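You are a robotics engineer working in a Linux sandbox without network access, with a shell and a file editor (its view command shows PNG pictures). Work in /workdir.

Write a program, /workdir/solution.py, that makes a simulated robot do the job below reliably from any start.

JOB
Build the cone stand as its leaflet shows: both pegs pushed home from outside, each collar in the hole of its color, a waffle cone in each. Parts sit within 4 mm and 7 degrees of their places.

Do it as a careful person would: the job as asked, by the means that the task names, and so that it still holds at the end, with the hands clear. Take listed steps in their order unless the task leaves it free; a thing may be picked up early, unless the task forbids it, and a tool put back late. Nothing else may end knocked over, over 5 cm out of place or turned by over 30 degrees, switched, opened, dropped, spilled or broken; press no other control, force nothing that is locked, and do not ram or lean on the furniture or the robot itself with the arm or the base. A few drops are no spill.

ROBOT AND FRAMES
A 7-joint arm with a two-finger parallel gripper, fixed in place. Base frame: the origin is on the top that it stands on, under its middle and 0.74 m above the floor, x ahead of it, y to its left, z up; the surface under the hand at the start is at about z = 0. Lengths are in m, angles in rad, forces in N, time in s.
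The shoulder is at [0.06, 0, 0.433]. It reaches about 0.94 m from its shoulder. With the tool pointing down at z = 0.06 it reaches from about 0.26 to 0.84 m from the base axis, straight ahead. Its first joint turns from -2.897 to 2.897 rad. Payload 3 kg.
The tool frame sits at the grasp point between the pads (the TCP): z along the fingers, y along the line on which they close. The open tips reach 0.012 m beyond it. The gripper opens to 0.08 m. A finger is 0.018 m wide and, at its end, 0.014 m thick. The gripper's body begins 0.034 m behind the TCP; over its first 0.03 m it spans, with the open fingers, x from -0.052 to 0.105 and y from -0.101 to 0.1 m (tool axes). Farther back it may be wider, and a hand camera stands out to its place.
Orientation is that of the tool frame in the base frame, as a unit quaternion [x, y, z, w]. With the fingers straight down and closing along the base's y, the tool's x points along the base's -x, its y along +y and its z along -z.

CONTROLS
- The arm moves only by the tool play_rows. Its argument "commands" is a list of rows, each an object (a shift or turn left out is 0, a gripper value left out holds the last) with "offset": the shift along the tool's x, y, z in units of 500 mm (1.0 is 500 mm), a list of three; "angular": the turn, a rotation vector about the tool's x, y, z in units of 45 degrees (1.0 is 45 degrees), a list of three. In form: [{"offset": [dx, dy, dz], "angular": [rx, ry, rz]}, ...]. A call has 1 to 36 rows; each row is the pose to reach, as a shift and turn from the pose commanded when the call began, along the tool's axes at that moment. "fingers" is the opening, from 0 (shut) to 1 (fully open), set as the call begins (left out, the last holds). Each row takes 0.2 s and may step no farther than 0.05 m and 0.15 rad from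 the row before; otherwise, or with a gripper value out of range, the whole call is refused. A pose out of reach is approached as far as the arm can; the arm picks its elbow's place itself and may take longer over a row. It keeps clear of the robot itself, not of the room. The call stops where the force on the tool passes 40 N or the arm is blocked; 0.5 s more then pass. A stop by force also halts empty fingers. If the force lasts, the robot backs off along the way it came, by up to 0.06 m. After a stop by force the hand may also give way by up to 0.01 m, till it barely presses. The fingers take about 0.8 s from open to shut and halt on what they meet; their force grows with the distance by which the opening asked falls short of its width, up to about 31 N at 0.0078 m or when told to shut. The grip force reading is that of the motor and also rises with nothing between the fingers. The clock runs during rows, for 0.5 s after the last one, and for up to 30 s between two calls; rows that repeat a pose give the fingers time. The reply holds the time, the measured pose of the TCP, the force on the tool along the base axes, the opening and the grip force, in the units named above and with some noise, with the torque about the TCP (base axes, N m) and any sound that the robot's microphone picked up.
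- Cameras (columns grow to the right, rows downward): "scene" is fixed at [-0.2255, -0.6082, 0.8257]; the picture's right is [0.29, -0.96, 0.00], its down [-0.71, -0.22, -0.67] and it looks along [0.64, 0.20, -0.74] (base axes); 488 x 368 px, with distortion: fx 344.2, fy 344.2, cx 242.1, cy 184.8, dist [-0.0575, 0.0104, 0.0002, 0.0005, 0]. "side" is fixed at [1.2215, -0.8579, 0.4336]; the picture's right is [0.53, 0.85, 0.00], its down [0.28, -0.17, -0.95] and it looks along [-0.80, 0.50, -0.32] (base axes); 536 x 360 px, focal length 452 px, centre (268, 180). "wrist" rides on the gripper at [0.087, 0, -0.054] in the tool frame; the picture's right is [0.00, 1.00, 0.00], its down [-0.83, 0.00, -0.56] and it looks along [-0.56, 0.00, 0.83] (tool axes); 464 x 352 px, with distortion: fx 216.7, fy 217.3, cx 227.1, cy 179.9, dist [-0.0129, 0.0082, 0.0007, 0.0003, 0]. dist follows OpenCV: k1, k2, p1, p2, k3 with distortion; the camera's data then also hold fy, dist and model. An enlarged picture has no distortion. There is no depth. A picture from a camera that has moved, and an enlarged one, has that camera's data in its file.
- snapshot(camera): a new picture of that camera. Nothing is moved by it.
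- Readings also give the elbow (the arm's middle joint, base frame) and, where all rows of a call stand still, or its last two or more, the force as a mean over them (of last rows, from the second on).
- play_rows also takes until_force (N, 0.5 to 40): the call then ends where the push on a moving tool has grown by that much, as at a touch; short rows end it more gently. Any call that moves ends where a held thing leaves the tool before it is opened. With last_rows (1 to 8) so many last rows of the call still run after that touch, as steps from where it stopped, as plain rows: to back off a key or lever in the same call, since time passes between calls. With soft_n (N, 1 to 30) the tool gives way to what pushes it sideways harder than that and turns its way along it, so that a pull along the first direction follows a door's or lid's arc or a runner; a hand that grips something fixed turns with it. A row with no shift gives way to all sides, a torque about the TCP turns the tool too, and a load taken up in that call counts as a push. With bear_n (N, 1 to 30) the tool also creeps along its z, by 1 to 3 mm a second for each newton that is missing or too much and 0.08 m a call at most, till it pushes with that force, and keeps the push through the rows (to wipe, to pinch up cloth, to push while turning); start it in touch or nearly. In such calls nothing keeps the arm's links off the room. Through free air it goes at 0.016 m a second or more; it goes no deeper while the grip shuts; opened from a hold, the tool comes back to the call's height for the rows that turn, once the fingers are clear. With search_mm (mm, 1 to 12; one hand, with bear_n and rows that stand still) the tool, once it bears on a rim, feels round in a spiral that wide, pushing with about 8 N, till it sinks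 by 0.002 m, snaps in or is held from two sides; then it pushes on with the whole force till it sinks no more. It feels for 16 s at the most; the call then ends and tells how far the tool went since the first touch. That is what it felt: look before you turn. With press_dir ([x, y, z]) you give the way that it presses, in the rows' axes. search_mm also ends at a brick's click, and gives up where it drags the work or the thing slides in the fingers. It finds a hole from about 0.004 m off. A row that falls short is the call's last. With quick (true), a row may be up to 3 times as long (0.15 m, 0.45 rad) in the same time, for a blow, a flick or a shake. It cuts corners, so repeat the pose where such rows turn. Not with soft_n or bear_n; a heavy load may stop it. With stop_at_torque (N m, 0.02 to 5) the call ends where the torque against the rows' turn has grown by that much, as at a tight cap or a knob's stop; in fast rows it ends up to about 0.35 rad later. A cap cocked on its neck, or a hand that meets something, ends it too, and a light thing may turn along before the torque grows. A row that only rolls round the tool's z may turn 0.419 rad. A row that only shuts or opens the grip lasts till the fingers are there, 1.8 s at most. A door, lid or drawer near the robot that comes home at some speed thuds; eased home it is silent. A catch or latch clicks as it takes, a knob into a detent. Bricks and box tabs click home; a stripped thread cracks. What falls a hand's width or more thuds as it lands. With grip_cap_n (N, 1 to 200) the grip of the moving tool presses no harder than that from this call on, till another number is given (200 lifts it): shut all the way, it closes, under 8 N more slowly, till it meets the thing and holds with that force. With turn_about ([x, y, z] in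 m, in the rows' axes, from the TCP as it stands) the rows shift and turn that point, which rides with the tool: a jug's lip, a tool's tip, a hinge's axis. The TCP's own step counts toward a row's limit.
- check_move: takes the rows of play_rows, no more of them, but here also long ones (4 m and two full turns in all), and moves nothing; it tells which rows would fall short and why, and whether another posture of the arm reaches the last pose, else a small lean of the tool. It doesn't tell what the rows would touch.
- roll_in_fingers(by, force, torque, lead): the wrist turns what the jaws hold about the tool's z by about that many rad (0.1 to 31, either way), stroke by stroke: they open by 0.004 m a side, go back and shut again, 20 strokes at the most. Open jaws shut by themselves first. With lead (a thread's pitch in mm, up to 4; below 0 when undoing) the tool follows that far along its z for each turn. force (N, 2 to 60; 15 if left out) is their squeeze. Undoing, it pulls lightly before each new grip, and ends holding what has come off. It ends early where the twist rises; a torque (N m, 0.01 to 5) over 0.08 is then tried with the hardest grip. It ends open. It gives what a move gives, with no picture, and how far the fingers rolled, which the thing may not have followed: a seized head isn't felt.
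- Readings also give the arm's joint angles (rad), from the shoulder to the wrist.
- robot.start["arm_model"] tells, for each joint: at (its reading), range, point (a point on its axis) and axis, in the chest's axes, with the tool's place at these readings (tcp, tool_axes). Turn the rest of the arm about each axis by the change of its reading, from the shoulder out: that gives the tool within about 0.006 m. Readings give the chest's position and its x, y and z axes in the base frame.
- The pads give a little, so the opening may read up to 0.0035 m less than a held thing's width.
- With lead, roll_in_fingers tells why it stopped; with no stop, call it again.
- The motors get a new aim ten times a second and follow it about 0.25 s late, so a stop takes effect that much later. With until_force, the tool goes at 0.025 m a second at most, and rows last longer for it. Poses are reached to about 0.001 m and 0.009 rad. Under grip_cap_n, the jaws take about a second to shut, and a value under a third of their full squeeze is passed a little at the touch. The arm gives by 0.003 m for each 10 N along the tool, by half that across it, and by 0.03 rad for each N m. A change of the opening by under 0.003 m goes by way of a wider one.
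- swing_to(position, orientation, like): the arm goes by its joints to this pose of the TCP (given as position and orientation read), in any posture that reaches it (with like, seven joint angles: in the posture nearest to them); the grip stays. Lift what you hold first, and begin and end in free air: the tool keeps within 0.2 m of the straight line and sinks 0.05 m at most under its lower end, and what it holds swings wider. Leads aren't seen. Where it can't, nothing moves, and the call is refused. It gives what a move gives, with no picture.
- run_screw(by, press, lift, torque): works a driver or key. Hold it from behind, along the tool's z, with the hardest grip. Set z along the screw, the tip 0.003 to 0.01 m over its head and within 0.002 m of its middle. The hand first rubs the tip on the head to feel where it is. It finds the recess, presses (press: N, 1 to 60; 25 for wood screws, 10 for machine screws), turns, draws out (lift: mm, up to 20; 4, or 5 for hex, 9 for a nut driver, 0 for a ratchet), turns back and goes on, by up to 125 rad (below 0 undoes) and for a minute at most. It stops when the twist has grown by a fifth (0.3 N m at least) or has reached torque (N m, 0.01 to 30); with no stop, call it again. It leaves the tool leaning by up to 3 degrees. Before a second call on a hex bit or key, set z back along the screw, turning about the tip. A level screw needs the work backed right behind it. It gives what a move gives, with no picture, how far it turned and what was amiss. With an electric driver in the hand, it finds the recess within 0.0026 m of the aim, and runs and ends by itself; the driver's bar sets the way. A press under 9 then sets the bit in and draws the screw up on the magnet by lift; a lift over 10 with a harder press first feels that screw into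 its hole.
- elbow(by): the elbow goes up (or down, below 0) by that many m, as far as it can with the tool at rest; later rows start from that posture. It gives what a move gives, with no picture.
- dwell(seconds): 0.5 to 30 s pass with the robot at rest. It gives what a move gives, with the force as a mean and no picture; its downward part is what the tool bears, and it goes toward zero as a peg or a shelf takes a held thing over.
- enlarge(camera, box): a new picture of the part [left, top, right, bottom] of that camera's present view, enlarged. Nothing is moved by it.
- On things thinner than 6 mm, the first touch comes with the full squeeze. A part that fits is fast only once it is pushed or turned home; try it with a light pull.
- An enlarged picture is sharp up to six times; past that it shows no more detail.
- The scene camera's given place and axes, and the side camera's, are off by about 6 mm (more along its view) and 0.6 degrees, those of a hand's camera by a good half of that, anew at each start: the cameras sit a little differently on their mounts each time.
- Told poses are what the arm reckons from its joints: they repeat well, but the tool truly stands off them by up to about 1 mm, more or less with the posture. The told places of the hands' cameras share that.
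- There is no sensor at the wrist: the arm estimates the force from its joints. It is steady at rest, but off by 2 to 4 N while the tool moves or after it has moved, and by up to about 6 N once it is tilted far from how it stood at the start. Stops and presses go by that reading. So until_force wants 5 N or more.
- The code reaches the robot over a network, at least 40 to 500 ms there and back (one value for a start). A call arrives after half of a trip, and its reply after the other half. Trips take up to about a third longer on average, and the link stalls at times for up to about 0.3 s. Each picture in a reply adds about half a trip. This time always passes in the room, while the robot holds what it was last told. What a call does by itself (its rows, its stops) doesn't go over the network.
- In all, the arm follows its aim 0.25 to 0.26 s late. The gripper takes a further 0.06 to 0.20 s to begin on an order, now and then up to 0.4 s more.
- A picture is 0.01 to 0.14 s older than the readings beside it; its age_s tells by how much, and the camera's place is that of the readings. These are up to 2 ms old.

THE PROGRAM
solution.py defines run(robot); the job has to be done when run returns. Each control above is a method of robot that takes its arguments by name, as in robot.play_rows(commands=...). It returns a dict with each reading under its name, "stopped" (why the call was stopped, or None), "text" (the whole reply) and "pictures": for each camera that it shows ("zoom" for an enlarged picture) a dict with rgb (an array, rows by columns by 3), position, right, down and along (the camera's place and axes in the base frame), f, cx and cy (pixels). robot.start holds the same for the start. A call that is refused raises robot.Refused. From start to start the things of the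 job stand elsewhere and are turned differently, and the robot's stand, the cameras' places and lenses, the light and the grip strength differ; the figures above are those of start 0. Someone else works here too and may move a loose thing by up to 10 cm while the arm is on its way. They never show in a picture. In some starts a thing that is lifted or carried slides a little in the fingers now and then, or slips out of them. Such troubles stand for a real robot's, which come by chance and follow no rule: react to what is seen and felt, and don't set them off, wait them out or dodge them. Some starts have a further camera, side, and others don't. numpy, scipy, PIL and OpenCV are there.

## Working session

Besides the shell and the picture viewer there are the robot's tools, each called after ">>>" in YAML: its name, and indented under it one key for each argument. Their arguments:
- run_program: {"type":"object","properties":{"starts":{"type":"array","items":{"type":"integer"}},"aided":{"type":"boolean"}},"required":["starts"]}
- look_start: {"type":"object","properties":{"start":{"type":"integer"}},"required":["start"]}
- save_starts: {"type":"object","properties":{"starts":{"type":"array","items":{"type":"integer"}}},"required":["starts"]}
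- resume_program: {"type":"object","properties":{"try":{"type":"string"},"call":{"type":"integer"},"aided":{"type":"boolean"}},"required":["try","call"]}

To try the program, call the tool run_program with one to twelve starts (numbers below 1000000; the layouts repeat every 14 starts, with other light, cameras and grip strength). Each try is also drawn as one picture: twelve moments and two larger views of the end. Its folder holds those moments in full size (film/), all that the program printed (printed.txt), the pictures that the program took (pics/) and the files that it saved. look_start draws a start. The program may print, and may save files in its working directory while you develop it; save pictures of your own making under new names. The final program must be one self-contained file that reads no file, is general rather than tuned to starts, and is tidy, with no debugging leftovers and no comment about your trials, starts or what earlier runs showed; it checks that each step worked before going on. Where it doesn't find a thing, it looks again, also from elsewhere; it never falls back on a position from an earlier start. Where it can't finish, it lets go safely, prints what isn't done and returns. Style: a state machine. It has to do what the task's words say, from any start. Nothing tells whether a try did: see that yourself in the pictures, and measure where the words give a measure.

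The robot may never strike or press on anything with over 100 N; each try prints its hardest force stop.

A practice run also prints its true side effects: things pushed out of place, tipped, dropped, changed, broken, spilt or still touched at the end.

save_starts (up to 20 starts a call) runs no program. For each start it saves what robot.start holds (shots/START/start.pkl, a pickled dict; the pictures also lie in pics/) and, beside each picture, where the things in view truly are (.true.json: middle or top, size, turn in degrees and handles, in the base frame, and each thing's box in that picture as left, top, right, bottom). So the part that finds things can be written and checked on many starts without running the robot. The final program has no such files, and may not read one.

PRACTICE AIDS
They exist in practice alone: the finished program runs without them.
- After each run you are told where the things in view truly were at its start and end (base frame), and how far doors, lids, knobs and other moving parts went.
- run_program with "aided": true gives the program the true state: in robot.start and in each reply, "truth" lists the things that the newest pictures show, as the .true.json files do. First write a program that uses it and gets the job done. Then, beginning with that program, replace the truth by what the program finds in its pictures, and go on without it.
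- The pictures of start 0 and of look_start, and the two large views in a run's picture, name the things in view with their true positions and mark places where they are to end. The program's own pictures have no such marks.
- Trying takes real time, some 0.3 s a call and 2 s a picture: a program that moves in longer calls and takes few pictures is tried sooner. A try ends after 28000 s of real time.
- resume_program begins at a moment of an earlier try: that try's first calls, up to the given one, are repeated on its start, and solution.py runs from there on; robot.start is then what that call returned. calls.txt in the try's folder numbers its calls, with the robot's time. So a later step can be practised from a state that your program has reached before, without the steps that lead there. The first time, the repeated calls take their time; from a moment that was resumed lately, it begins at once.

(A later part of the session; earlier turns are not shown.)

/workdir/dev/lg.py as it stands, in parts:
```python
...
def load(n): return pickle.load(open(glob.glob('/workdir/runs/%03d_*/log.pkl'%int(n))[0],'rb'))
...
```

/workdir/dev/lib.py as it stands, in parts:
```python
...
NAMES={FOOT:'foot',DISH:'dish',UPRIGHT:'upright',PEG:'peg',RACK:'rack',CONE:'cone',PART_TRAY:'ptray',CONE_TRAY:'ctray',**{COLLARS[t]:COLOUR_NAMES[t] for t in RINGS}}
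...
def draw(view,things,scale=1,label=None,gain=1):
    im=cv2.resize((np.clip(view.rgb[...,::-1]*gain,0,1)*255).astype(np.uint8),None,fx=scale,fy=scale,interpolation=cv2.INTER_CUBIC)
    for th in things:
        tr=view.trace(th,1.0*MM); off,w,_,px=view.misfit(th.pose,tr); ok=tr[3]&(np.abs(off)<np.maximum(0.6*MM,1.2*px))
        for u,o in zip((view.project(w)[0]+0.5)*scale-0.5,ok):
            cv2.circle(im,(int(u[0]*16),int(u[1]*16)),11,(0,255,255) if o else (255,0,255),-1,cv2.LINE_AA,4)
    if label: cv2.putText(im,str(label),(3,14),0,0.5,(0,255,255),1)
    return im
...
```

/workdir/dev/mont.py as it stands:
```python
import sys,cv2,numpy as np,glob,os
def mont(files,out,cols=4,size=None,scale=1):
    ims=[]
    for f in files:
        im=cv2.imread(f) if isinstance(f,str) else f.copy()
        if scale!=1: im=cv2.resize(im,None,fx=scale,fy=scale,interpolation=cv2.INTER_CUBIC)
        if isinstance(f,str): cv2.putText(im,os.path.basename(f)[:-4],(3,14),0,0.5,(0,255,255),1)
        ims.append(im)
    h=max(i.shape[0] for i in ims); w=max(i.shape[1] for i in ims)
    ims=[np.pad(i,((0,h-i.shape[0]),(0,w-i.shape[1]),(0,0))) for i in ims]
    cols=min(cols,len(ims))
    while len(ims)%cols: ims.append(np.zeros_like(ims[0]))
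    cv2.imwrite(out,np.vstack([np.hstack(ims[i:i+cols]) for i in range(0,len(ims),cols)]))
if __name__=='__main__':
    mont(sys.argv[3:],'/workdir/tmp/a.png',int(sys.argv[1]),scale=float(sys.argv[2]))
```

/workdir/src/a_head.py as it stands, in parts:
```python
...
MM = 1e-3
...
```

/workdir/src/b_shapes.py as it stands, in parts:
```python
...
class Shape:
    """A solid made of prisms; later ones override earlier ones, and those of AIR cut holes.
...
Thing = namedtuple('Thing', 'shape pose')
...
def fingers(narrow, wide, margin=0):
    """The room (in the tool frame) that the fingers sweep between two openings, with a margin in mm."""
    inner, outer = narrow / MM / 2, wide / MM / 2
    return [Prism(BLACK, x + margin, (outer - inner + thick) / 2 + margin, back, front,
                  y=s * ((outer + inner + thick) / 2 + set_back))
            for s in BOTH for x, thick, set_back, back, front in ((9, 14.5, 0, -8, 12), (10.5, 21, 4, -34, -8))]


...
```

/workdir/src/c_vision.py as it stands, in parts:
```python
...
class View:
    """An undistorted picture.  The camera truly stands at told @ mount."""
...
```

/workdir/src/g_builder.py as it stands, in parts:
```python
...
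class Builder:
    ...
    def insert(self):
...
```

```bash
cd /workdir && sed -n 420,560p runs/014_start0/dev.txt | grep -v "pic \|ptray\|foot" | cut -c1-170; echo ......; tail -30 runs/014_start0/dev.txt | cut -c1-170; ls runs/014_start0; head -5 runs/014_start0/calls.txt
```

```text
   #211 t615 7  [ 276.1 -290.5  173.5] F [-0.2 -1.2 -1.2] w15.2  
   #212 t618 12 {'until_force': 7} [ 276.5 -290.5  129.6] F [-0.4 -1.9 -1.3] w15.2  
     in hand True sup 0.75 col 0.47 seen 0.15 d [ 0.3 -0.  -0.2] [ 0.   0.4 -0. ] ERR [ 3.4  0.3 -0.6] yaw -0.0 tilt 0.4/0
     upright True sup 0.44 col 0.89 seen 0.22 d [-0.8 -0.5 -1. ] 2.7 ERR [  3.2  -1.1 -15.9] yaw -2.6 tilt 3.7/14
   #214 t620 2 {'until_force': 7} [ 276.2 -289.6  129.5] F [-0.1 -2.3 -0.9] w15.2  
== insert #214 cpu51 left peg
   #215 t623 8 {'until_force': 8} [ 299.4 -288.5  130.1] F [-4.5 -1.1 -0.1] w15.2 STOP stopped in row 8: the force on the tool changed by as much as was asked; the comman
   #216 t627 2 {'bear_n': 10, 'search_mm': 4, 'press_dir': [-0.999790862018166, -0.007727294395780857, 0.018934652607599693]} [ 305.5 -288.6  131.1] F [-3.5 -2.6 -1.4] w1
== release #216 cpu51 left peg
   #217 t630 5 {'fingers': np.float64(0.375)} [ 304.7 -288.4  131.1] F [-1.9 -2.7 -1.3] w30.4  
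   #218 t633 11  [ 306.4 -288.6  191.1] F [-1.3 -0.2 -0.9] w30.4  
== check #218 cpu51 left peg
     peg False  d [0. 0. 0.] 0.0 ERR [115.1 -21.2 106.6] yaw -8.0 tilt 0.1/90
== search #219 cpu51 left peg
   #220 t637 12  [ 306.8 -288.8  353.8] F [-0.1 -2.2  0.1] w30.4  
   #221 t643 26 {'fingers': 1.0} [ 341.  -288.7  353.1] F [-1.1 -1.2 -1.8] w79.8  
     found peg [ 204.3 -269.5   19.6] sup 0.54 col 0.55 seen 0.49 ERR [ 2.5 -2.9  2.3] yaw -6.8 tilt 0.0/90
     missing []
== search #222 cpu61 left peg
== choose #222 cpu61 left peg
== plan #222 cpu61 rack
   plan rack  w19 [ 468.1 -289.8  117.2] tilt -0 cam -90 [ 464.4 -288.6  116.6] tilt 0 cam -90
== inspect #222 cpu61 rack
   #223 t658 19 {'fingers': np.float64(0.41250000000000003)} [ 406.7 -290.5  352.7] F [-1.6 -1.1 -1.7] w32.8  
   #224 t662 18 {'fingers': np.float64(0.41250000000000003)} [ 467.  -291.   353.3] F [-0.7 -1.3 -0.9] w32.8  
   #225 t666 13  [ 468.  -291.1  176.7] F [-1.7 -0.8 -1. ] w32.8  
== pick #226 cpu62 rack
   #227 t668 2 {'until_force': 10} [ 469.1 -290.6  177. ] F [-1.8 -0.8 -1.4] w32.8  
     rack False  d [0. 0. 0.] 0.0 ERR [ 6.4 -0.1 34.9] yaw 0.1 tilt 0.2/14
== search #228 cpu63 rack
   #229 t675 24  [ 468.7 -289.   531.5] F [-0.3 -2.4 -1.1] w32.8  
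   #230 t680 21 {'fingers': 1.0} [ 467.4 -292.2  532. ] F [-1.4  0.9 -1.3] w80.0  
   #231 t685 21 {'fingers': 1.0} [ 465.  -292.   531.1] F [-2.6  0.  -1.4] w80.0  
     found rack [ 465.  -290.7   92.9] sup 0.71 col 0.52 seen 0.74 ERR [ 2.2 -2.1 16.7] yaw 0.6 tilt 3.7/14
     missing []
== search #232 cpu66 rack
== choose #232 cpu66 rack
== plan #232 cpu66 rack
   plan rack  w19 [ 464.7 -290.8   98.9] tilt -4 cam -89 [ 465.5 -287.5  116.6] tilt 0 cam -90
== inspect #232 cpu67 rack
   #233 t694 22 {'fingers': np.float64(0.41250000000000003)} [ 463.9 -292.   531.4] F [-0.6  0.7 -1.2] w33.2  
   #234 t699 22 {'fingers': np.float64(0.41250000000000003)} [ 464.4 -291.8  531.3] F [-0.3 -1.3 -0.7] w33.2  
   #235 t705 24  [ 465.3 -293.9  180.3] F [ 1.8 -0.4 -0.3] w33.2  
== pick #236 cpu67 rack
   #237 t707 3  [ 463.7 -293.   180.6] F [ 1.3 -0.1 -0.8] w33.2  
   #238 t709 7 {'until_force': 10} [ 463.4 -292.7  158.3] F [ 1.2 -0.2 -0.9] w33.2  
     rack True sup 0.40 col 0.51 seen 0.67 d [-1.6 -4.1 -1.6] 4.9 ERR [ 0.7 -6.6 14.9] yaw 5.4 tilt 4.1/14
   #240 t712 4  [ 462.7 -296.   158.3] F [ 0.2  0.2 -0.4] w33.2  
   #241 t716 17 {'until_force': 10} [ 461.3 -297.1   96.7] F [ 0.4 -0.2 -0.6] w33.2  
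   #242 t719 6 {'fingers': 0.0, 'grip_cap_n': 200} [ 461.3 -297.    96.7] F [ 0.7 -0.2 -0.7] w0.0  
!! TROUBLE the fingers did not close on the part for the rack
== recover #242 cpu68 rack
   #243 t720 5  [ 461.3 -297.    96.7] F [ 0.6 -0.1 -0.8] w0.0  
   #244 t722 5 {'fingers': np.float64(0.41250000000000003)} [ 461.3 -297.    96.7] F [ 0.5  0.1 -0.8] w33.0  
   #245 t726 15  [ 461.9 -297.1  219.8] F [ 0.  -0.4 -1.1] w33.0  
== search #245 cpu68 rack
== choose #245 cpu68 rack
== plan #245 cpu68 rack
   plan rack  w19 [ 463.1 -295.4   97.2] tilt 4 cam 96 [ 465.5 -287.9  116.4] tilt -0 cam 90
== inspect #245 cpu68 rack
   #246 t732 26 {'fingers': np.float64(0.41250000000000003)} [ 461.9 -297.1  219.3] F [ 0.  -1.8 -0.5] w33.0  
   #247 t738 25 {'fingers': np.float64(0.41250000000000003)} [ 462.2 -296.9  220.3] F [-0.5 -0.9 -1.1] w33.0  
   #248 t740 5  [ 462.3 -296.6  180.5] F [ 0.2 -2.8  0.2] w33.0  
== pick #249 cpu68 rack
   #250 t743 7 {'until_force': 10} [ 462.1 -297.   156.7] F [ 1.  -0.8 -0.4] w33.0  
     rack False  d [0. 0. 0.] 0.0 ERR [ 0.5 -6.8 14.8] yaw 5.4 tilt 4.1/14
== search #251 cpu69 rack
   #252 t750 24  [ 462.5 -298.3  511.4] F [-0.2 -1.1 -0.9] w33.0  
   #253 t756 23 {'fingers': 1.0} [ 461.3 -295.4  511.5] F [ 1.4  0.  -0.3] w80.0  
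   #254 t761 23 {'fingers': 1.0} [ 458.6 -294.7  511.7] F [-0.1  1.1 -1.6] w80.0  
     found rack [ 464.1 -289.3   93.7] sup 0.71 col 0.47 seen 0.66 ERR [ 1.3 -0.7 17.4] yaw 0.0 tilt 6.0/14
     missing []
== search #255 cpu73 rack
== choose #255 cpu73 rack
== plan #255 cpu73 rack
   plan rack  w19 [ 463.7 -288.8   99.7] tilt 6 cam -90 [ 465.3 -288.1  116.3] tilt 0 cam -90
== inspect #255 cpu73 rack
   #256 t770 23 {'fingers': np.float64(0.41250000000000003)} [ 460.1 -293.5  511.3] F [-1.3  0.  -1.8] w33.0  
   #257 t776 23 {'fingers': np.float64(0.41250000000000003)} [ 461.3 -291.3  511.1] F [ 1.2 -0.7  1.1] w33.0  
   #258 t781 22 {'fingers': np.float64(0.41250000000000003)} [ 462.8 -290.3  511.9] F [ 1.1 -2.7 -0.6] w33.0  
   #259 t786 22  [ 464.3 -289.1  181.7] F [-2.2 -0.7 -1.9] w33.0  
== pick #260 cpu74 rack
   #261 t789 7 {'until_force': 10} [ 462.3 -290.   159.5] F [ 0.2 -2.5 -1. ] w33.0  
     rack False  d [0. 0. 0.] 0.0 ERR [ 1.5 -0.2 17.3] yaw 0.0 tilt 6.0/14
== search #262 cpu74 rack
   #263 t796 24  [ 462.1 -289.4  514.1] F [ 1.   0.  -0.4] w33.0  
   #264 t802 26 {'fingers': 1.0} [ 462. -291.  514.] F [ 0.5 -3.3 -0.1] w80.0  
   #265 t808 26 {'fingers': 1.0} [ 460.2 -292.1  513.9] F [-1.2 -1.3 -0.5] w80.0  
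   #266 t814 26 {'fingers': 1.0} [ 460.1 -292.8  514.4] F [ 0.1  0.  -2.1] w80.0  
     found rack [ 465.  -290.8   93.8] sup 0.69 col 0.52 seen 0.75 ERR [ 2.3 -2.2 17.5] yaw 0.6 tilt 3.8/14
     missing []
== search #267 cpu78 rack
== choose #267 cpu78 rack
== plan #267 cpu78 rack
   plan rack  w19 [ 464.7 -291.    99.8] tilt -4 cam -89 [ 465.5 -287.6  116.3] tilt 0 cam -90
== inspect #267 cpu78 rack
   #268 t824 21 {'fingers': np.float64(0.41250000000000003)} [ 460.9 -292.7  514.1] F [ 1.   0.3 -0.7] w32.8  
   #269 t828 21 {'fingers': np.float64(0.41250000000000003)} [ 463.2 -292.1  514.5] F [ 0.5 -1.4 -1.1] w32.8  
   #270 t833 20 {'fingers': np.float64(0.41250000000000003)} [ 463.8 -292.4  514.5] F [ 0.2 -2.4  0.1] w32.8  
   #271 t839 23  [ 462.6 -291.9  180.7] F [-0.2 -1.1  1.4] w32.8  
== pick #272 cpu79 rack
   #273 t842 7 {'until_force': 10} [ 463.5 -292.   159.8] F [ 0.  -1.1  0.2] w32.8  
     rack False  d [0. 0. 0.] 0.0 ERR [ 1.8 -2.1 17.5] yaw 0.5 tilt 3.8/14
== search #274 cpu80 rack
   #275 t848 24  [ 462.3 -292.8  513.8] F [ 0.1 -0.5  0.2] w32.8  
   #276 t855 27 {'fingers': 1.0} [ 463.1 -293.   513.9] F [-0.3 -1.3  0.3] w79.6  
   #277 t861 26 {'fingers': 1.0} [ 461.1 -294.1  514.4] F [-0.2 -0.6 -0.3] w79.6  
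   #278 t867 26 {'fingers': 1.0} [ 459.3 -294.5  513.6] F [-0.1 -0.6 -0.6] w79.6  
     found rack [ 468.4 -289.2   44.3] sup 0.64 col 0.50 seen 0.71 ERR [  5.6  -0.6 -31.9] yaw 0.6 tilt 0.0/14
     missing []
== search #279 cpu83 rack
== choose #279 cpu83 rack
== plan #279 cpu83 left upright
   plan upright  w8 [ 319.  -286.4  125. ] tilt -4 cam 87 [ 329.3 -287.9  124.2] tilt -0 cam 90
== inspect #279 cpu84 left upright
   #280 t876 22 {'fingers': np.float64(0.27499999999999997)} [ 423.2 -292.5  514.1] F [-1.6 -1.1 -1.8] w21.6  
   #281 t881 22 {'fingers': np.float64(0.27499999999999997)} [ 354.5 -289.8  513.3] F [-1.7 -1.1  0.8] w21.6  
   #282 t886 22 {'fingers': np.float64(0.27499999999999997)} [ 318.2 -287.7  513.5] F [-0.2 -1.1  0.4] w21.6  
   #283 t892 22  [ 318.1 -289.   184.7] F [-0.6 -0.3 -0.3] w21.6  
......
     upright True sup 0.65 col 0.80 seen 0.50 d [6.1 7.8 0. ] 0.6 ERR [-131.7   31.4   16.3] yaw -88.3 tilt 12.2/3
     rack True sup 0.44 col 0.42 seen 0.61 d [0.2 0.3 0.1] 0.3 ERR [  3.   -6.1 -25.4] yaw -3.6 tilt 15.3/14
== plan #322 cpu117 left upright
   plan upright  w8 [ 458.7 -260.7  141.4] tilt -8 cam -179 [ 330.2 -288.2  126.2] tilt 5 cam 90
== inspect #322 cpu117 left upright
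   #323 t1060 24 {'fingers': np.float64(0.27499999999999997)} [ 453.2 -267.3  201.3] F [ 0.5 -1.8  1.6] w21.6  
   #324 t1066 24 {'fingers': np.float64(0.27499999999999997)} [ 457.  -264.2  201.5] F [ 0.5 -2.8  1. ] w21.6  
   #325 t1071 23 {'fingers': np.float64(0.27499999999999997)} [ 457.6 -261.8  201.3] F [ 0.1 -0.6  0.8] w21.6  
   pic 82 #326 f216
     foot True sup 0.74 col 0.68 seen 0.16 d [0.2 0.3 0.1] 0.0 ERR [6.6 0.7 0. ] yaw -0.1 tilt 0.1/0
     upright True sup 0.63 col 0.85 seen 0.41 d [-3.8 -7.3 -1.5] 3.2 ERR [-135.5   24.1   14.8] yaw -89.1 tilt 14.0/3
     rack True sup 0.42 col 0.43 seen 0.57 d [ 0.  -0.7  0. ] 0.7 ERR [  3.   -6.8 -25.3] yaw -4.3 tilt 15.3/14
== plan #326 cpu118 left upright
   plan upright  w8 [ 452.8 -266.2  141.6] tilt -5 cam -179 [ 330.4 -288.5  128.2] tilt 10 cam 90
== inspect #326 cpu118 left upright
   #327 t1078 23 {'fingers': np.float64(0.27499999999999997)} [ 456.4 -263.4  201.9] F [ 1.  -1.4  1.7] w21.6  
   #328 t1084 23 {'fingers': np.float64(0.27499999999999997)} [ 453.2 -266.7  200.3] F [ 1.1 -0.6  1.9] w21.6  
   #329 t1089 22 {'fingers': np.float64(0.27499999999999997)} [ 451.9 -267.6  202. ] F [-1.1 -1.3  0.5] w21.6  
   pic 83 #330 f216
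     foot True sup 0.87 col 0.69 seen 0.14 d [ 0.1 -0.4  0.1] 0.0 ERR [6.8 0.3 0.1] yaw -0.1 tilt 0.1/0
     upright True sup 0.64 col 0.83 seen 0.46 d [13.7  7.4 -0. ] 1.0 ERR [-121.8   31.5   14.8] yaw -88.1 tilt 14.0/3
     rack True sup 0.45 col 0.43 seen 0.62 d [-0.2  0.2  0. ] 0.5 ERR [  2.7  -6.6 -25.3] yaw -3.8 tilt 15.3/14
== plan #330 cpu119 left upright
   plan upright  w8 [ 466.6 -259.2  141.5] tilt -5 cam -178 [ 330.4 -288.5  128.2] tilt 10 cam 90
== give_up #330 cpu119 left upright
== finish #330 cpu119 left upright
   #331 t1094 16  [ 451.2 -267.2  339.7] F [-1.4 -0.5  0.6] w21.6  
END left dish 1.7 mm 1.3 deg
END right dish 1.7 mm 1.3 deg
END right upright 1.1 mm 0.7 deg
calls.txt
dev.txt
film
film.png
pics
printed.txt
rec.pkl
solution.py
1 2.5 s play_rows
2 4.5 s play_rows
3 10.7 s play_rows
4 10.9 s enlarge
5 18.7 s play_rows
```

```bash
cd /workdir && cat dev/lib.py | head -60 && cat > dev/tr.py <<'EOF'
import pickle,sys,numpy as np
np.set_printoptions(suppress=True,precision=1,linewidth=200)
rec=pickle.load(open('runs/%s/rec.pkl'%sys.argv[1],'rb'))
a,b=int(sys.argv[2]),int(sys.argv[3]); names=sys.argv[4].split(',')
for e in rec[1:]:
    if e[0]=='view' and a<=e[1]<=b:
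        print(e[1],' | '.join('%s %s y%.1f t%s'%(t['name'].split()[-1],np.array(t['centre'])*1e3,t['yaw'],t['tilt']) for t in e[4] if any(n in t['name'] for n in names)))
EOF
python3 dev/tr.py 014_start0 41 53 peg,upright,rack,foot; python3 - <<'EOF'
import pickle
rec=pickle.load(open('/workdir/runs/014_start0/rec.pkl','rb'))
for e in rec[1:]:
    if e[0]=='view' and e[1]==46: print(e[4][:3])
EOF
ls runs; cat shots/0/pics/000_scene.true.json | head -c 1500
```

```text
import pickle,glob,time,sys,os,json
sys.path.insert(0,'/workdir/dev')
from mont import mont
for _f in sorted(glob.glob('/workdir/src/*.py')): exec(compile(open(_f).read(),_f,'exec'))
np.set_printoptions(suppress=True,linewidth=200,precision=2)
NAMES={FOOT:'foot',DISH:'dish',UPRIGHT:'upright',PEG:'peg',RACK:'rack',CONE:'cone',PART_TRAY:'ptray',CONE_TRAY:'ctray',**{COLLARS[t]:COLOUR_NAMES[t] for t in RINGS}}
def L8(s): return pickle.load(open(f'/workdir/runs/008_start{s}/log.pkl','rb'))
def truth_things(s):
    T=json.load(open(f'/workdir/shots/{s%14}/pics/000_scene.true.json'))['things']
    for cam in ('side','wrist'):
        f=f'/workdir/shots/{s%14}/pics/000_{cam}.true.json'
        if os.path.exists(f):
            for t in json.load(open(f))['things']:
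                if not any(t['centre']==u['centre'] for u in T): T.append(t)
    out=[]; col=[PINK,BLUE,PURPLE,BLACK]
    for t in sorted(T,key=lambda t:(t['name'],t['centre'][1],t['centre'][0])):
        sh={'slate foot':FOOT,'drip dish':DISH,'upright':UPRIGHT,'locking peg':PEG,'cone rack':RACK,'waffle cone':CONE}.get(t['name'])
        if t['name']=='cone collar': sh=COLLARS[col.pop(0)]
        out.append(Thing(sh,pose(t['centre'][:2]+[t['foot_top_z'][0]],[0,0,t['yaw']*DEG])@sh.rests[0]))
    return out
def draw(view,things,scale=1,label=None,gain=1):
    im=cv2.resize((np.clip(view.rgb[...,::-1]*gain,0,1)*255).astype(np.uint8),None,fx=scale,fy=scale,interpolation=cv2.INTER_CUBIC)
    for th in things:
        tr=view.trace(th,1.0*MM); off,w,_,px=view.misfit(th.pose,tr); ok=tr[3]&(np.abs(off)<np.maximum(0.6*MM,1.2*px))
        for u,o in zip((view.project(w)[0]+0.5)*scale-0.5,ok):
            cv2.circle(im,(int(u[0]*16),int(u[1]*16)),11,(0,255,255) if o else (255,0,255),-1,cv2.LINE_AA,4)
    if label: cv2.putText(im,str(label),(3,14),0,0.5,(0,255,255),1)
    return im
NOMINAL=from_axes([0.087,0,-0.054],[0,1,0],[-0.8265,0,-0.563],[-0.563,0,0.8265])
41 foot [ 467. -290.   12.] y0.0 t0 | upright [ 607. -290.   71.] y0.0 t0 | peg [  59. -482.   19.] y0.0 t0 | upright [ 327. -291.   71.] y0.0 t0 | peg [ 125. -482.   19.] y180.0 t0 | rack [ 466. -291.  110.] y0.0 t0
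42 foot [ 467. -290.   12.] y0.0 t0 | upright [ 607. -290.   71.] y0.0 t0 | peg [  59. -482.   19.] y0.0 t0 | upright [ 327. -291.   71.] y0.0 t0 | peg [ 125. -482.   19.] y180.0 t0 | rack [ 466. -291.  110.] y0.0 t0
43 foot [ 467. -290.   12.] y0.0 t0 | upright [ 607. -290.   71.] y0.0 t0 | peg [  59. -482.   19.] y0.0 t0 | upright [ 327. -291.   71.] y0.0 t0 | peg [ 125. -482.   19.] y180.0 t0 | rack [ 466. -291.  110.] y0.0 t0
44 foot [ 467. -290.   12.] y0.0 t0 | upright [ 607. -290.   71.] y0.0 t0 | peg [  59. -482.   19.] y0.0 t0 | upright [ 327. -291.   71.] y0.0 t0 | peg [ 295. -292.  166.] y0.0 t1 | rack [ 466. -291.  110.] y0.0 t0
45 foot [ 467. -290.   12.] y0.0 t0 | upright [ 607. -290.   71.] y0.0 t0 | peg [  59. -482.   19.] y0.0 t0 | upright [ 327. -291.   71.] y0.0 t0 | peg [ 297. -292.  124.] y0.0 t1 | rack [ 466. -291.  110.] y0.0 t0
46 foot [ 467. -290.   12.] y0.0 t0 | upright [ 607. -290.   71.] y0.0 t0 | peg [  59. -482.   19.] y0.0 t0 | upright [ 327. -291.   71.] y0.0 t0 | peg [ 320. -290.  123.] y0.0 t0 | rack [ 467. -291.  110.] y0.0 t0
47 foot [ 467. -290.   12.] y0.0 t0 | upright [ 607. -290.   71.] y0.0 t0 | peg [  59. -482.   19.] y0.0 t0 | upright [ 327. -291.   71.] y0.0 t0 | peg [ 320. -290.  123.] y0.0 t0 | rack [ 467. -291.  110.] y0.0 t0
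48 foot [ 467. -290.   12.] y0.0 t0 | upright [ 607. -290.   71.] y0.0 t0 | peg [  59. -482.   19.] y0.0 t0 | upright [ 327. -291.   71.] y0.0 t0 | peg [ 320. -290.  123.] y0.0 t0 | rack [ 467. -291.  110.] y0.0 t0
49 foot [ 467. -290.   12.] y0.0 t0 | upright [ 606. -290.   71.] y0.0 t1 | peg [  59. -482.   19.] y0.0 t0 | upright [ 326. -291.   71.] y0.0 t1 | peg [ 299. -291.  125.] y0.0 t1 | rack [ 465. -291.  110.] y0.0 t0
50 foot [ 467. -290.   12.] y0.0 t0 | upright [ 607. -290.   71.] y0.0 t0 | peg [  59. -482.   19.] y0.0 t0 | upright [ 327. -291.   71.] y0.0 t0 | peg [ 315. -290.  123.] y0.0 t0 | rack [ 468. -291.  110.] y0.0 t0
51 foot [ 467. -290.   12.] y0.0 t0 | upright [ 607. -290.   71.] y0.0 t0 | peg [  59. -482.   19.] y0.0 t0 | upright [ 327. -291.   71.] y0.0 t0 | peg [ 315. -290.  123.] y0.0 t0 | rack [ 468. -291.  110.] y0.0 t0
52 foot [ 467. -290.   12.] y0.0 t0 | upright [ 607. -290.   71.] y0.0 t0 | peg [  59. -482.   19.] y0.0 t0 | upright [ 327. -291.   71.] y0.0 t0 | peg [ 315. -290.  123.] y0.0 t0 | rack [ 468. -291.  110.] y0.0 t0
53 foot [ 464. -290.   12.] y0.0 t0 | upright [ 598. -290.   71.] y0.0 t6 | peg [  59. -482.   19.] y0.0 t0 | upright [ 318. -291.   73.] y0.0 t6 | peg [ 298. -290.  125.] y0.0 t1 | rack [ 454. -291.  111.] y0.0 t0
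[{'name': 'slate foot', 'centre': [0.467, -0.29, 0.012], 'size': [0.33, 0.1, 0.024], 'yaw': 0.0, 'tilt': 0, 'foot_top_z': [0.0, 0.024]}, {'name': 'drip dish', 'centre': [0.406, -0.291, 0.027], 'size': [0.112, 0.054, 0.022], 'yaw': 0.0, 'tilt': 0, 'foot_top_z': [0.016, 0.038]}, {'name': 'upright', 'centre': [0.607, -0.29, 0.071], 'size': [0.008, 0.056, 0.13], 'yaw': 0.0, 'tilt': 0, 'foot_top_z': [0.006, 0.136]}]
002_start1
003_start1
004_start0
005_start0
006_start0
007_start0
008_start0
008_start1
008_start10
008_start11
008_start2
008_start3
008_start4
008_start5
008_start6
008_start7
008_start8
008_start9
009_start0
010_start0
011_start0
012_start0
013_start0
014_start0
{"time_s": 0.0, "things": [{"name": "slate foot", "centre": [0.467, -0.29, 0.012], "size": [0.33, 0.1, 0.024], "yaw": 0.0, "tilt": 0, "foot_top_z": [0.0, 0.024], "box": [177, 141, 242, 225]}, {"name": "drip dish", "centre": [0.097, -0.322, 0.021], "size": [0.112, 0.054, 0.022], "yaw": 0.0, "tilt": 0, "foot_top_z": [0.01, 0.032], "box": [151, 259, 190, 307]}, {"name": "upright", "centre": [0.057, -0.232, 0.076], "size": [0.008, 0.056, 0.13], "yaw": 0.0, "tilt": 0, "foot_top_z": [0.011, 0.141], "box": [112, 259, 142, 289]}, {"name": "locking peg", "centre": [0.059, -0.482, 0.019], "size": [0.036, 0.016, 0.018], "yaw": 0.0, "tilt": 0, "foot_top_z": [0.01, 0.028], "box": [221, 308, 230, 324]}, {"name": "drip dish", "centre": [0.097, -0.407, 0.021], "size": [0.112, 0.054, 0.022], "yaw": 0.0, "tilt": 0, "foot_top_z": [0.01, 0.032], "box": [184, 268, 220, 317]}, {"name": "upright", "centre": [0.112, -0.232, 0.076], "size": [0.008, 0.056, 0.13], "yaw": 0.0, "tilt": 0, "foot_top_z": [0.011, 0.141], "box": [124, 240, 152, 269]}, {"name": "locking peg", "centre": [0.125, -0.482, 0.019], "size": [0.036, 0.016, 0.018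], "yaw": 180.0, "tilt": 0, "foot_top_z": [0.01, 0.028], "box": [232, 282, 240, 298]}, {"name": "cone rack", "centre": [0.222, -0.343, 0.022], "size": [0.324, 0.058, 0.008], "yaw": 90.0, "tilt": 0, "foot_top_z": [0.018, 0.026], "box": [140, 220, 257, 269]}, {"name": "cone collar", "centre": [0.704, -0.467, 0.019], "size": [0.053, 0.053, 0.018], "yaw": 0.0, "tilt": 0, "foot_top
```

```bash
cd /workdir && ls runs/014_start0/pics | head -100 | tr '\n' ' '; cat dev/mont.py; cat runs/014_start0/printed.txt
```

```text
000_scene.json 000_scene.png 000_side.json 000_side.png 000_wrist.json 000_wrist.png 005_zoom.json 005_zoom.png 011_zoom.json 011_zoom.png 013_zoom.json 013_zoom.png 016_zoom.json 016_zoom.png 019_zoom.json 019_zoom.png 024_zoom.json 024_zoom.png 031_zoom.json 031_zoom.png 037_zoom.json 037_zoom.png 040_zoom.json 040_zoom.png 044_zoom.json 044_zoom.png 048_zoom.json 048_zoom.png 055_zoom.json 055_zoom.png 061_zoom.json 061_zoom.png 068_zoom.json 068_zoom.png 076_zoom.json 076_zoom.png 078_zoom.json 078_zoom.png 088_zoom.json 088_zoom.png 092_zoom.json 092_zoom.png 098_zoom.json 098_zoom.png 100_zoom.json 100_zoom.png 107_zoom.json 107_zoom.png 113_zoom.json 113_zoom.png 115_zoom.json 115_zoom.png 123_zoom.json 123_zoom.png 126_zoom.json 126_zoom.png 132_zoom.json 132_zoom.png 138_zoom.json 138_zoom.png 140_zoom.json 140_zoom.png 147_zoom.json 147_zoom.png 150_zoom.json 150_zoom.png 156_zoom.json 156_zoom.png 160_zoom.json 160_zoom.png 163_zoom.json 163_zoom.png 172_zoom.json 172_zoom.png 175_zoom.json 175_zoom.png 179_zoom.json 179_zoom.png 185_zoom.json 185_zoom.png 187_zoom.json 187_zoom.png 196_zoom.json 196_zoom.png 198_zoom.json 198_zoom.png 203_zoom.json 203_zoom.png 208_zoom.json 208_zoom.png 210_zoom.json 210_zoom.png 219_zoom.json 219_zoom.png 222_zoom.json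 222_zoom.png 228_zoom.json 228_zoom.png 230_zoom.json 230_zoom.png import sys,cv2,numpy as np,glob,os
def mont(files,out,cols=4,size=None,scale=1):
    ims=[]
    for f in files:
        im=cv2.imread(f) if isinstance(f,str) else f.copy()
        if scale!=1: im=cv2.resize(im,None,fx=scale,fy=scale,interpolation=cv2.INTER_CUBIC)
        if isinstance(f,str): cv2.putText(im,os.path.basename(f)[:-4],(3,14),0,0.5,(0,255,255),1)
        ims.append(im)
    h=max(i.shape[0] for i in ims); w=max(i.shape[1] for i in ims)
    ims=[np.pad(i,((0,h-i.shape[0]),(0,w-i.shape[1]),(0,0))) for i in ims]
    cols=min(cols,len(ims))
    while len(ims)%cols: ims.append(np.zeros_like(ims[0]))
    cv2.imwrite(out,np.vstack([np.hstack(ims[i:i+cols]) for i in range(0,len(ims),cols)]))
if __name__=='__main__':
    mont(sys.argv[3:],'/workdir/tmp/a.png',int(sys.argv[1]),scale=float(sys.argv[2]))
pick: the fingers did not close on the part for the rack
Not done: left upright, rack, left peg, right peg, purple collar, pink collar, black collar, blue collar, cone in the purple collar, cone in the pink collar, cone in the black collar, cone in the blue collar
cpu 119 calls 331 pics 83
```

```bash
cd /workdir && cat > dev/fits.py <<'EOF'
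# fits.py RUN pic,pic,... [cols scale] : draws the fits of those pictures
import sys; sys.path.insert(0,'/workdir/dev')
exec(open('/workdir/dev/lib.py').read())
SH={v:k for k,v in NAMES.items()}
def load(run): return pickle.load(open('/workdir/runs/%s/rec.pkl'%run,'rb'))
def view_of(rec,n):
    e=[e for e in rec[1:] if e[0]=='view' and e[1]==n][0]; s=e[3]
    return View(e[2],s['mount'],s['white'],Thing(Shape(fingers(s['width'],s['width']+2*MM,1)),s['tool'])),s,e[4]
if __name__=='__main__':
    rec=load(sys.argv[1]); ims=[]
    for n in map(int,sys.argv[2].split(',')):
        v,s,T=view_of(rec,abs(n))
        th=[Thing(SH[e[2]],e[4]) for e in rec[1:] if e[0]=='fit' and e[1]==n and e[4] is not None]
        ims.append(draw(v,th,float(sys.argv[4]) if len(sys.argv)>4 else 1,n))
    mont(ims,'/workdir/tmp/a.png',int(sys.argv[3]) if len(sys.argv)>3 else 3)
EOF
python3 dev/fits.py 014_start0 43,45,46,48,49,50 3 1.3
```

```text
(no output)
```

View /workdir/tmp/a.png

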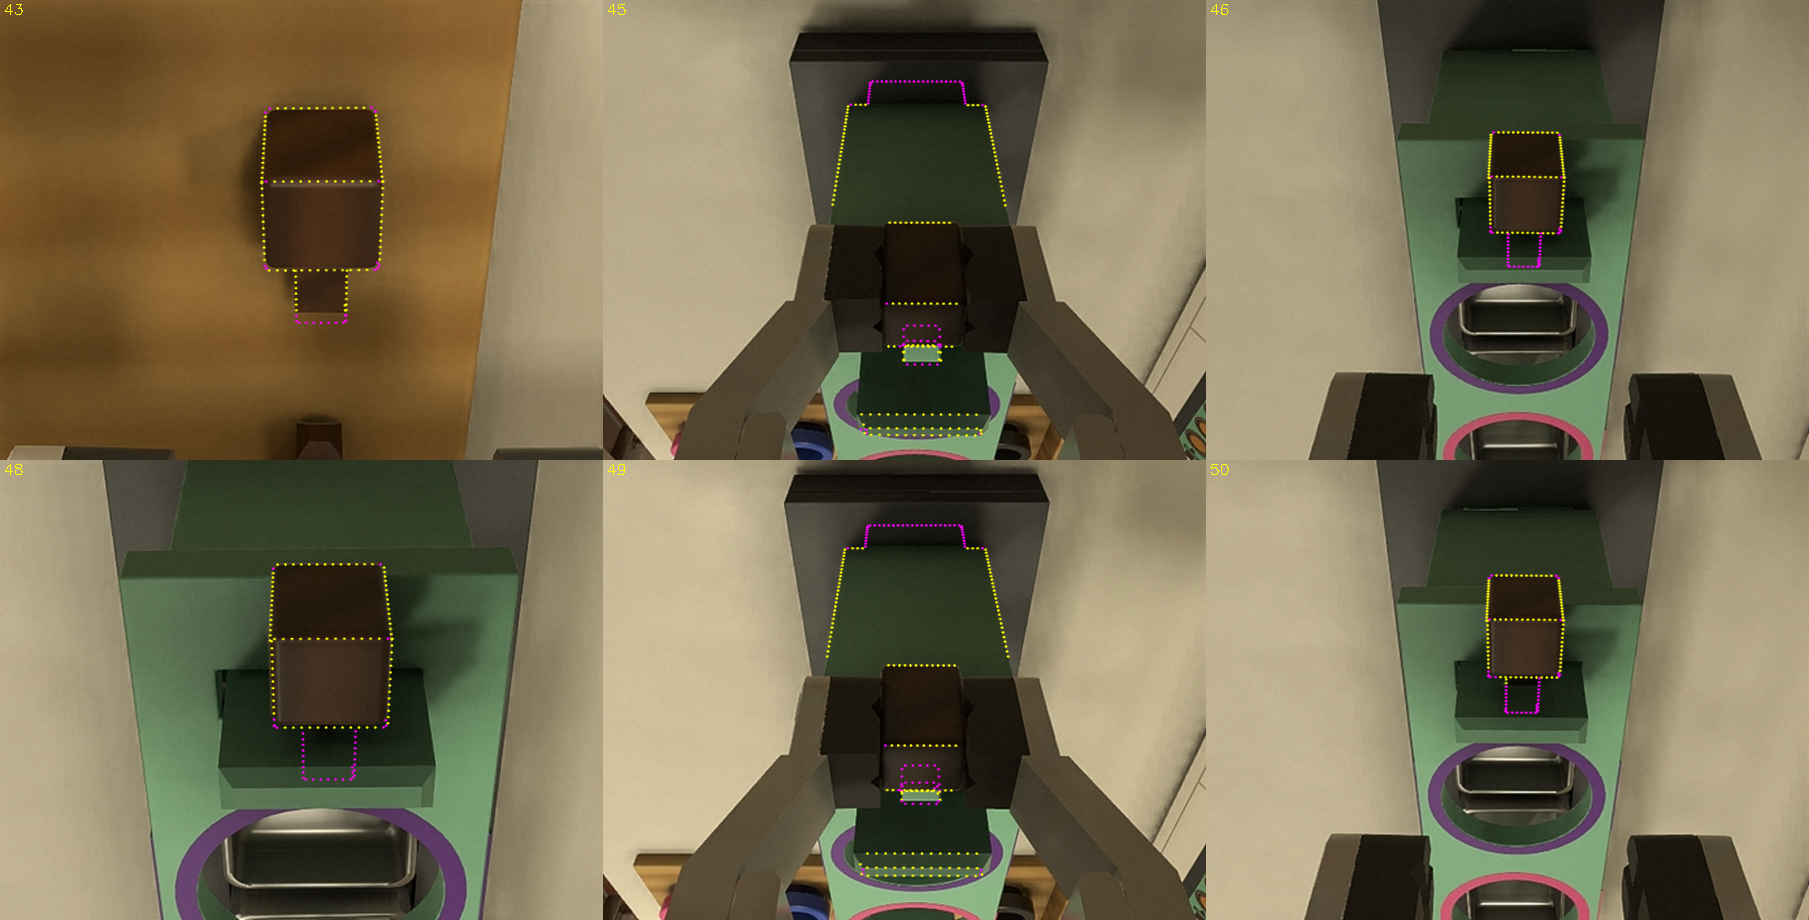

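```bash
cd /workdir && for d in runs/008_start* runs/009* runs/01*; do echo $d $(stat -c %y $d/solution.py 2>/dev/null | cut -c12-19) $(stat -c %y $d/calls.txt | cut -c12-19) $(stat -c %y $d/film.png | cut -c12-19) $(tail -1 $d/calls.txt) $(ls $d/pics | wc -l); done; sed -n 1,75p runs/014_start0/dev.txt | cut -c1-150
```

```text
runs/008_start0 15:59:44 00:00:00 00:00:00 22 29.3 s enlarge 24
runs/008_start1 15:59:42 00:00:00 00:00:00 22 27.8 s enlarge 24
runs/008_start10 15:59:45 00:00:00 00:00:00 22 25.6 s enlarge 24
runs/008_start11 15:59:44 00:00:00 00:00:00 22 26.2 s enlarge 24
runs/008_start2 15:59:22 00:00:00 00:00:00 22 30.4 s enlarge 24
runs/008_start3 15:59:21 00:00:00 00:00:00 22 32.0 s enlarge 24
runs/008_start4 15:59:22 00:00:00 00:00:00 22 33.5 s enlarge 24
runs/008_start5 16:00:13 00:00:00 00:00:00 22 35.5 s enlarge 24
runs/008_start6 15:59:23 00:00:00 00:00:00 22 24.8 s enlarge 24
runs/008_start7 16:00:13 00:00:00 00:00:00 22 29.4 s enlarge 24
runs/008_start8 16:00:13 00:00:00 00:00:00 22 25.7 s enlarge 24
runs/008_start9 16:00:11 00:00:00 00:00:00 22 27.4 s enlarge 24
runs/009_start0 16:19:46 00:00:00 00:00:00 30 53.1 s snapshot 18
runs/010_start0 16:22:32 00:00:00 00:00:00 30 74.5 s snapshot 14
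runs/011_start0 16:25:50 00:00:00 00:00:00 75 135.6 s snapshot 30
runs/012_start0 16:30:27 00:00:00 00:00:00 164 302.5 s snapshot 26
runs/013_start0 17:13:21 00:00:00 00:00:00 28 36.4 s snapshot 36
runs/014_start0 17:57:49 00:00:00 00:00:00 331 1093.9 s play_rows 172
== survey #0 cpu0 
   #1 t2 9  [ 487.3 -116.1  360.2] F [ 0.1 -1.5 -1.6] w80.0  
== search #1 cpu0 
   #2 t4 6  [ 488.  -116.4  420.3] F [-1.  -1.4 -1.4] w80.0  
   #3 t11 27 {'fingers': 1.0} [ 484.4 -386.7  420.4] F [-0.8 -0.2 -1. ] w80.0  
   pic 1 #4 f216
     found foot [ 471.4 -285.7   12.2] sup 0.94 col 0.85 seen 0.59 ERR [4.4 4.3 0.2] yaw 0.1 tilt 0.0/0
     missing []
== search #4 cpu3 
== calibrate #4 cpu3 
   #5 t19 21 {'fingers': 1.0} [ 484.7 -355.1  420.3] F [-0.1 -0.5 -1.6] w80.0  
   #6 t24 21 {'fingers': 1.0} [ 482.6 -322.2  422. ] F [ 0.  -0.5 -1.7] w80.0  
   #7 t26 8  [ 483.  -322.7  331.1] F [-0.6 -2.2 -1. ] w80.0  
   pic 2 #8 f303
   #9 t30 15 {'fingers': 1.0} [ 454.7 -323.1  331. ] F [-1.6 -0.9 -1. ] w80.0  
   pic 3 #10 f294
   #11 t36 22 {'fingers': 1.0} [ 431.9 -283.5  332.2] F [ 0.2 -1.4 -1.4] w80.0  
   pic 4 #12 f351
   #13 t43 29 {'fingers': 1.0} [ 474.  -247.5  332. ] F [-1.1 -1.9 -0.9] w80.0  
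   pic 5 #14 f347
   mount [-2.9 -1.5  0.6] [ 0.6 -3.1 -2.1] drift [0.9 1.5 0.5] seat [ 86.6   0.1 -53.5] sup 0.89 col 0.86 seen 0.68 ERR [ 1.2 -0.6 -0.3] yaw 0.1 tilt 
== search #14 cpu4 
   #15 t46 8  [ 473.8 -247.9  415.4] F [-1.6 -2.  -2. ] w80.0  
   #16 t51 20 {'fingers': 1.0} [ 603.4 -249.9  415.9] F [-0.8 -0.4 -2. ] w80.0  
   #17 t56 19 {'fingers': 1.0} [ 722.8 -251.5  415.2] F [-1.3 -0.2 -0.6] w80.0  
   pic 6 #18 f265
     found ctray [ 752.5 -335.9   17.2] sup 0.81 col 0.45 seen 0.56 
     missing ['ptray']
== search #18 cpu10 
   #19 t63 3  [ 722.9 -251.6  420.1] F [-0.6  0.4 -1. ] w80.0  
   #20 t69 25 {'fingers': 1.0} [ 429.4 -270.1  419.9] F [ 0.3 -0.9 -0.8] w80.0  
   #21 t75 24 {'fingers': 1.0} [ 154.6 -289.4  420. ] F [-0.1 -1.1 -1.1] w80.0  
   pic 7 #22 f257
     found ptray [ 142.6 -337.1   17.3] sup 0.60 col 0.35 seen 0.59 
     missing []
== search #22 cpu13 
== search #22 cpu13 
== calibrate #22 cpu13 
   #23 t85 28 {'fingers': 1.0} [ 320.  -302.9  420.5] F [-0.4 -0.9 -1.7] w80.0  
   #24 t91 27 {'fingers': 1.0} [ 475.4 -318.4  420.4] F [-1.4  0.  -1.8] w80.0  
   #25 t95 15  [ 476.7 -318.2  205. ] F [-0.3 -1.4  0.2] w80.0  
   pic 8 #26 f216
   #27 t101 24 {'fingers': 1.0} [ 457.9 -317.1  205.4] F [-0.6 -0.9 -1.4] w80.0  
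   pic 9 #28 f216
   #29 t106 19 {'fingers': 1.0} [ 448.5 -301.5  205.5] F [ 0.9 -1.1  0.4] w80.0  
   #30 t110 18 {'fingers': 1.0} [ 439.6 -288.   205.3] F [-1.1 -1.  -0.2] w80.0  
   pic 10 #31 f216
   #32 t116 24 {'fingers': 1.0} [ 456.  -274.6  205.2] F [-1.  -0.3 -0.2] w80.0  
   #33 t122 23 {'fingers': 1.0} [ 470.8 -262.1  205.3] F [-0.1 -2.3 -1.2] w80.0  
   pic 11 #34 f216
   mount [-2.6 -1.   0.7] [ 1.5 -4.  -2.1] drift [0.8 1.4 0.3] seat [ 86.5   0.  -53.7] sup 0.88 col 0.85 seen 0.66 ERR [ 1.1 -0.1 -0.1] yaw 0.1 tilt 
== search #34 cpu14 
   #35 t125 8  [ 470.5 -262.5  293.6] F [ 0.8 -1.4 -1.2] w80.0  
   #36 t130 23 {'fingers': 1.0} [ 384.8 -285.7  294.7] F [ 0.1 -2.2 -2. ] w80.0  
   #37 t136 22 {'fingers': 1.0} [ 235.7 -326.2  294.1] F [ 1.3  0.9 -1.5] w80.0  
   #38 t141 22 {'fingers': 1.0} [ 155.9 -348.   294.3] F [-0.8 -0.6 -1.7] w80.0  
   pic 12 #39 f262
     ptray True sup 0.58 col 0.37 seen 0.60 d [-0.1  0.1 -0. ] 0.1 
     found dish [  98.2 -321.    21.2] sup 0.80 col 0.93 seen 0.50 ERR [ 0.4 -0.4 -0.1] yaw 0.0 tilt 0.0/0
     found dish [  97.7 -405.3   21.1] sup 0.67 col 0.64 seen 0.67 ERR [-0.1  0.3 -0.2] yaw -0.0 tilt 0.0/0
     found upright [  58.1 -231.1   75.9] sup 0.67 col 0.91 seen 0.38 ERR [ 0.3 -0.6 -0.4] yaw 0.3 tilt 0.0/0
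     found upright [ 113.3 -230.9   75.9] sup 0.55 col 0.60 seen 0.40 ERR [ 0.5 -0.3 -0.4] yaw -0.2 tilt 0.0/0
     found rack [ 225.8 -341.2   14.4] sup 0.68 col 0.65 seen 0.77 ERR [ 3.   0.4 -7.8] yaw 0.0 tilt 0.0/0
     found peg [  59.2 -482.    19.2] sup 0.63 col 0.69 seen 0.71 ERR [-0.6 -1.4 -0.1] yaw -0.2 tilt 0.0/0
     found peg [ 125.3 -481.9   19.2] sup 0.55 col 0.62 seen 0.73 ERR [-0.5 -1.3 -0.1] yaw -0.4 tilt 0.0/0
     missing []
== search #39 cpu24 
   #40 t157 23 {'fingers': 1.0} [ 304.2 -347.1  294.2] F [ 0.  -1.  -0.9] w80.0  
   #41 t162 23 {'fingers': 1.0} [ 579.7 -346.6  295.7] F [-0.1 -0.9 -2.3] w80.0  
   #42 t168 23 {'fingers': 1.0} [ 728.1 -343.   294.6] F [-0.5 -2.2  0. ] w80.0  
   pic 13 #43 f280
     ctray True sup 0.78 col 0.54 seen 0.71 d [ 1.  -1.  -0.3] 0.1 
     found purple [ 705.4 -298.1   19.2] sup 0.92 col 0.70 seen 0.53 ERR [ 0.6 -0.5 -0.1] yaw 1.1 tilt 0.0/0
     found pink [ 705.5 -466.5   19.2] sup 0.88 col 0.61 seen 0.55 ERR [ 0.7 -0.9 -0.1] yaw 6.2 tilt 0.0/0
     found black [ 705.3 -214.1   19.2] sup 0.89 col 0.59 seen 0.54 ERR [ 0.5 -0.6 -0.1] yaw 1.2 tilt 0.0/0
```

```bash
cd /workdir && sed -n 96,150p runs/014_start0/dev.txt | grep -v "^   #" | cut -c1-140; python3 dev/fits.py 014_start0 23,24,26,30 2 1.9
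```

```text
     upright True sup 0.81 col 0.94 seen 0.23 d [ 0.1 -0.  -0. ] 0.2 ERR [ 0.6 -0.3 -0.4] yaw -0.4 tilt 0.0/0
     rack True sup 0.85 col 0.60 seen 0.64 d [-2.2 -0.7  7.7] 0.4 ERR [ 0.8 -0.3 -0.1] yaw -0.2 tilt 0.3/0
     peg True sup 0.56 col 0.69 seen 0.74 d [ 0.6  0.4 -0.1] 0.0 ERR [ 0.  -1.1 -0.2] yaw -0.3 tilt 0.0/0
     peg True sup 0.71 col 0.63 seen 0.63 d [ 0.7  0.3 -0. ] 0.0 ERR [ 0.2 -1.1 -0.1] yaw -0.4 tilt 0.0/0
== plan #48 cpu31 left dish
   plan dish  w3 [ 153.1 -321.5   33.1] tilt -0 cam 90 [ 352.3 -288.9   39.1] tilt 0 cam -90
== inspect #48 cpu31 left dish
   pic 15 #54 f236
     ptray True sup 0.72 col 0.63 seen 0.19 d [0.1 0.4 0. ] 0.0 
     dish True sup 0.73 col 0.67 seen 0.71 d [ 0.1  0.3 -0. ] 0.1 ERR [ 0.8 -0.7 -0.2] yaw 0.1 tilt 0.0/0
     dish True sup 0.62 col 0.61 seen 0.72 d [ 0.1 -0.   0. ] 0.3 ERR [ 0.5 -0.6 -0.2] yaw 0.3 tilt 0.0/0
     upright True sup 0.90 col 0.92 seen 0.15 d [ 0.   0.2 -0. ] 0.0 ERR [ 0.5  0.1 -0.5] yaw 0.2 tilt 0.0/0
     upright True sup 0.87 col 0.95 seen 0.23 d [0.1 0.2 0. ] 0.0 ERR [ 0.7 -0.1 -0.4] yaw -0.4 tilt 0.0/0
     rack True sup 0.85 col 0.64 seen 0.64 d [0.  0.2 0. ] 0.0 ERR [ 0.8 -0.1 -0.1] yaw -0.2 tilt 0.3/0
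     peg True sup 0.53 col 0.66 seen 0.74 d [ 0.  0. -0.] 0.0 ERR [ 0.1 -1.  -0.2] yaw -0.3 tilt 0.0/0
     peg True sup 0.70 col 0.59 seen 0.63 d [-0.1  0.1 -0. ] 0.0 ERR [ 0.1 -1.  -0.2] yaw -0.3 tilt 0.0/0
== pick #54 cpu32 left dish
   pic 16 #56 f402
     dish True sup 0.74 col 0.63 seen 0.63 d [-0.2 -0.8 -0.3] 0.1 ERR [ 0.6 -1.5 -0.5] yaw 0.0 tilt 0.1/0
== carry #59 cpu32 left dish
== align #63 cpu32 left dish
   pic 17 #64 f280
     in hand True sup 0.87 col 0.89 seen 0.46 d [-1.8 -0.   0.8] [ 0.2 -1.3  0.5] ERR [ 1.   1.9 -0.7] yaw -0.2 tilt 1.3/0
     foot True sup 0.65 col 0.80 seen 0.21 d [-0.5 -0.1  0.2] 0.0 ERR [ 0.7 -0.2  0.1] yaw 0.1 tilt 0.0/0
   pic 18 #67 f284
     in hand True sup 0.86 col 0.87 seen 0.46 d [-0.5  0.5  0.6] [ 0.5 -0.1  0.4] ERR [ 0.3  2.2 -1.4] yaw -1.0 tilt 0.4/1
     foot True sup 0.68 col 0.82 seen 0.18 d [-0.   0.3 -0. ] 0.0 ERR [0.7 0.1 0.1] yaw 0.1 tilt 0.1/0
== redirect #67 cpu34 left dish
== carry #67 cpu34 left dish
== align #71 cpu34 left dish
   pic 19 #72 f283
     in hand True sup 0.82 col 0.91 seen 0.46 d [-0.2  0.1 -0.2] [ 0.  -0.2  0.1] ERR [ 1.1 -2.1 -0.8] yaw -0.5 tilt 0.3/2
     foot True sup 0.87 col 0.80 seen 0.22 d [ 1.  -0.5 -0.1] 0.1 ERR [ 1.7 -0.4 -0.1] yaw 0.1 tilt 0.1/0
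   pic 20 #74 f282
     in hand True sup 0.82 col 0.88 seen 0.46 d [ 0.2 -0.  -0.1] [-0.1  0.  -0.2] ERR [ 0.7 -2.6 -0.4] yaw -0.8 tilt 0.2/2
```

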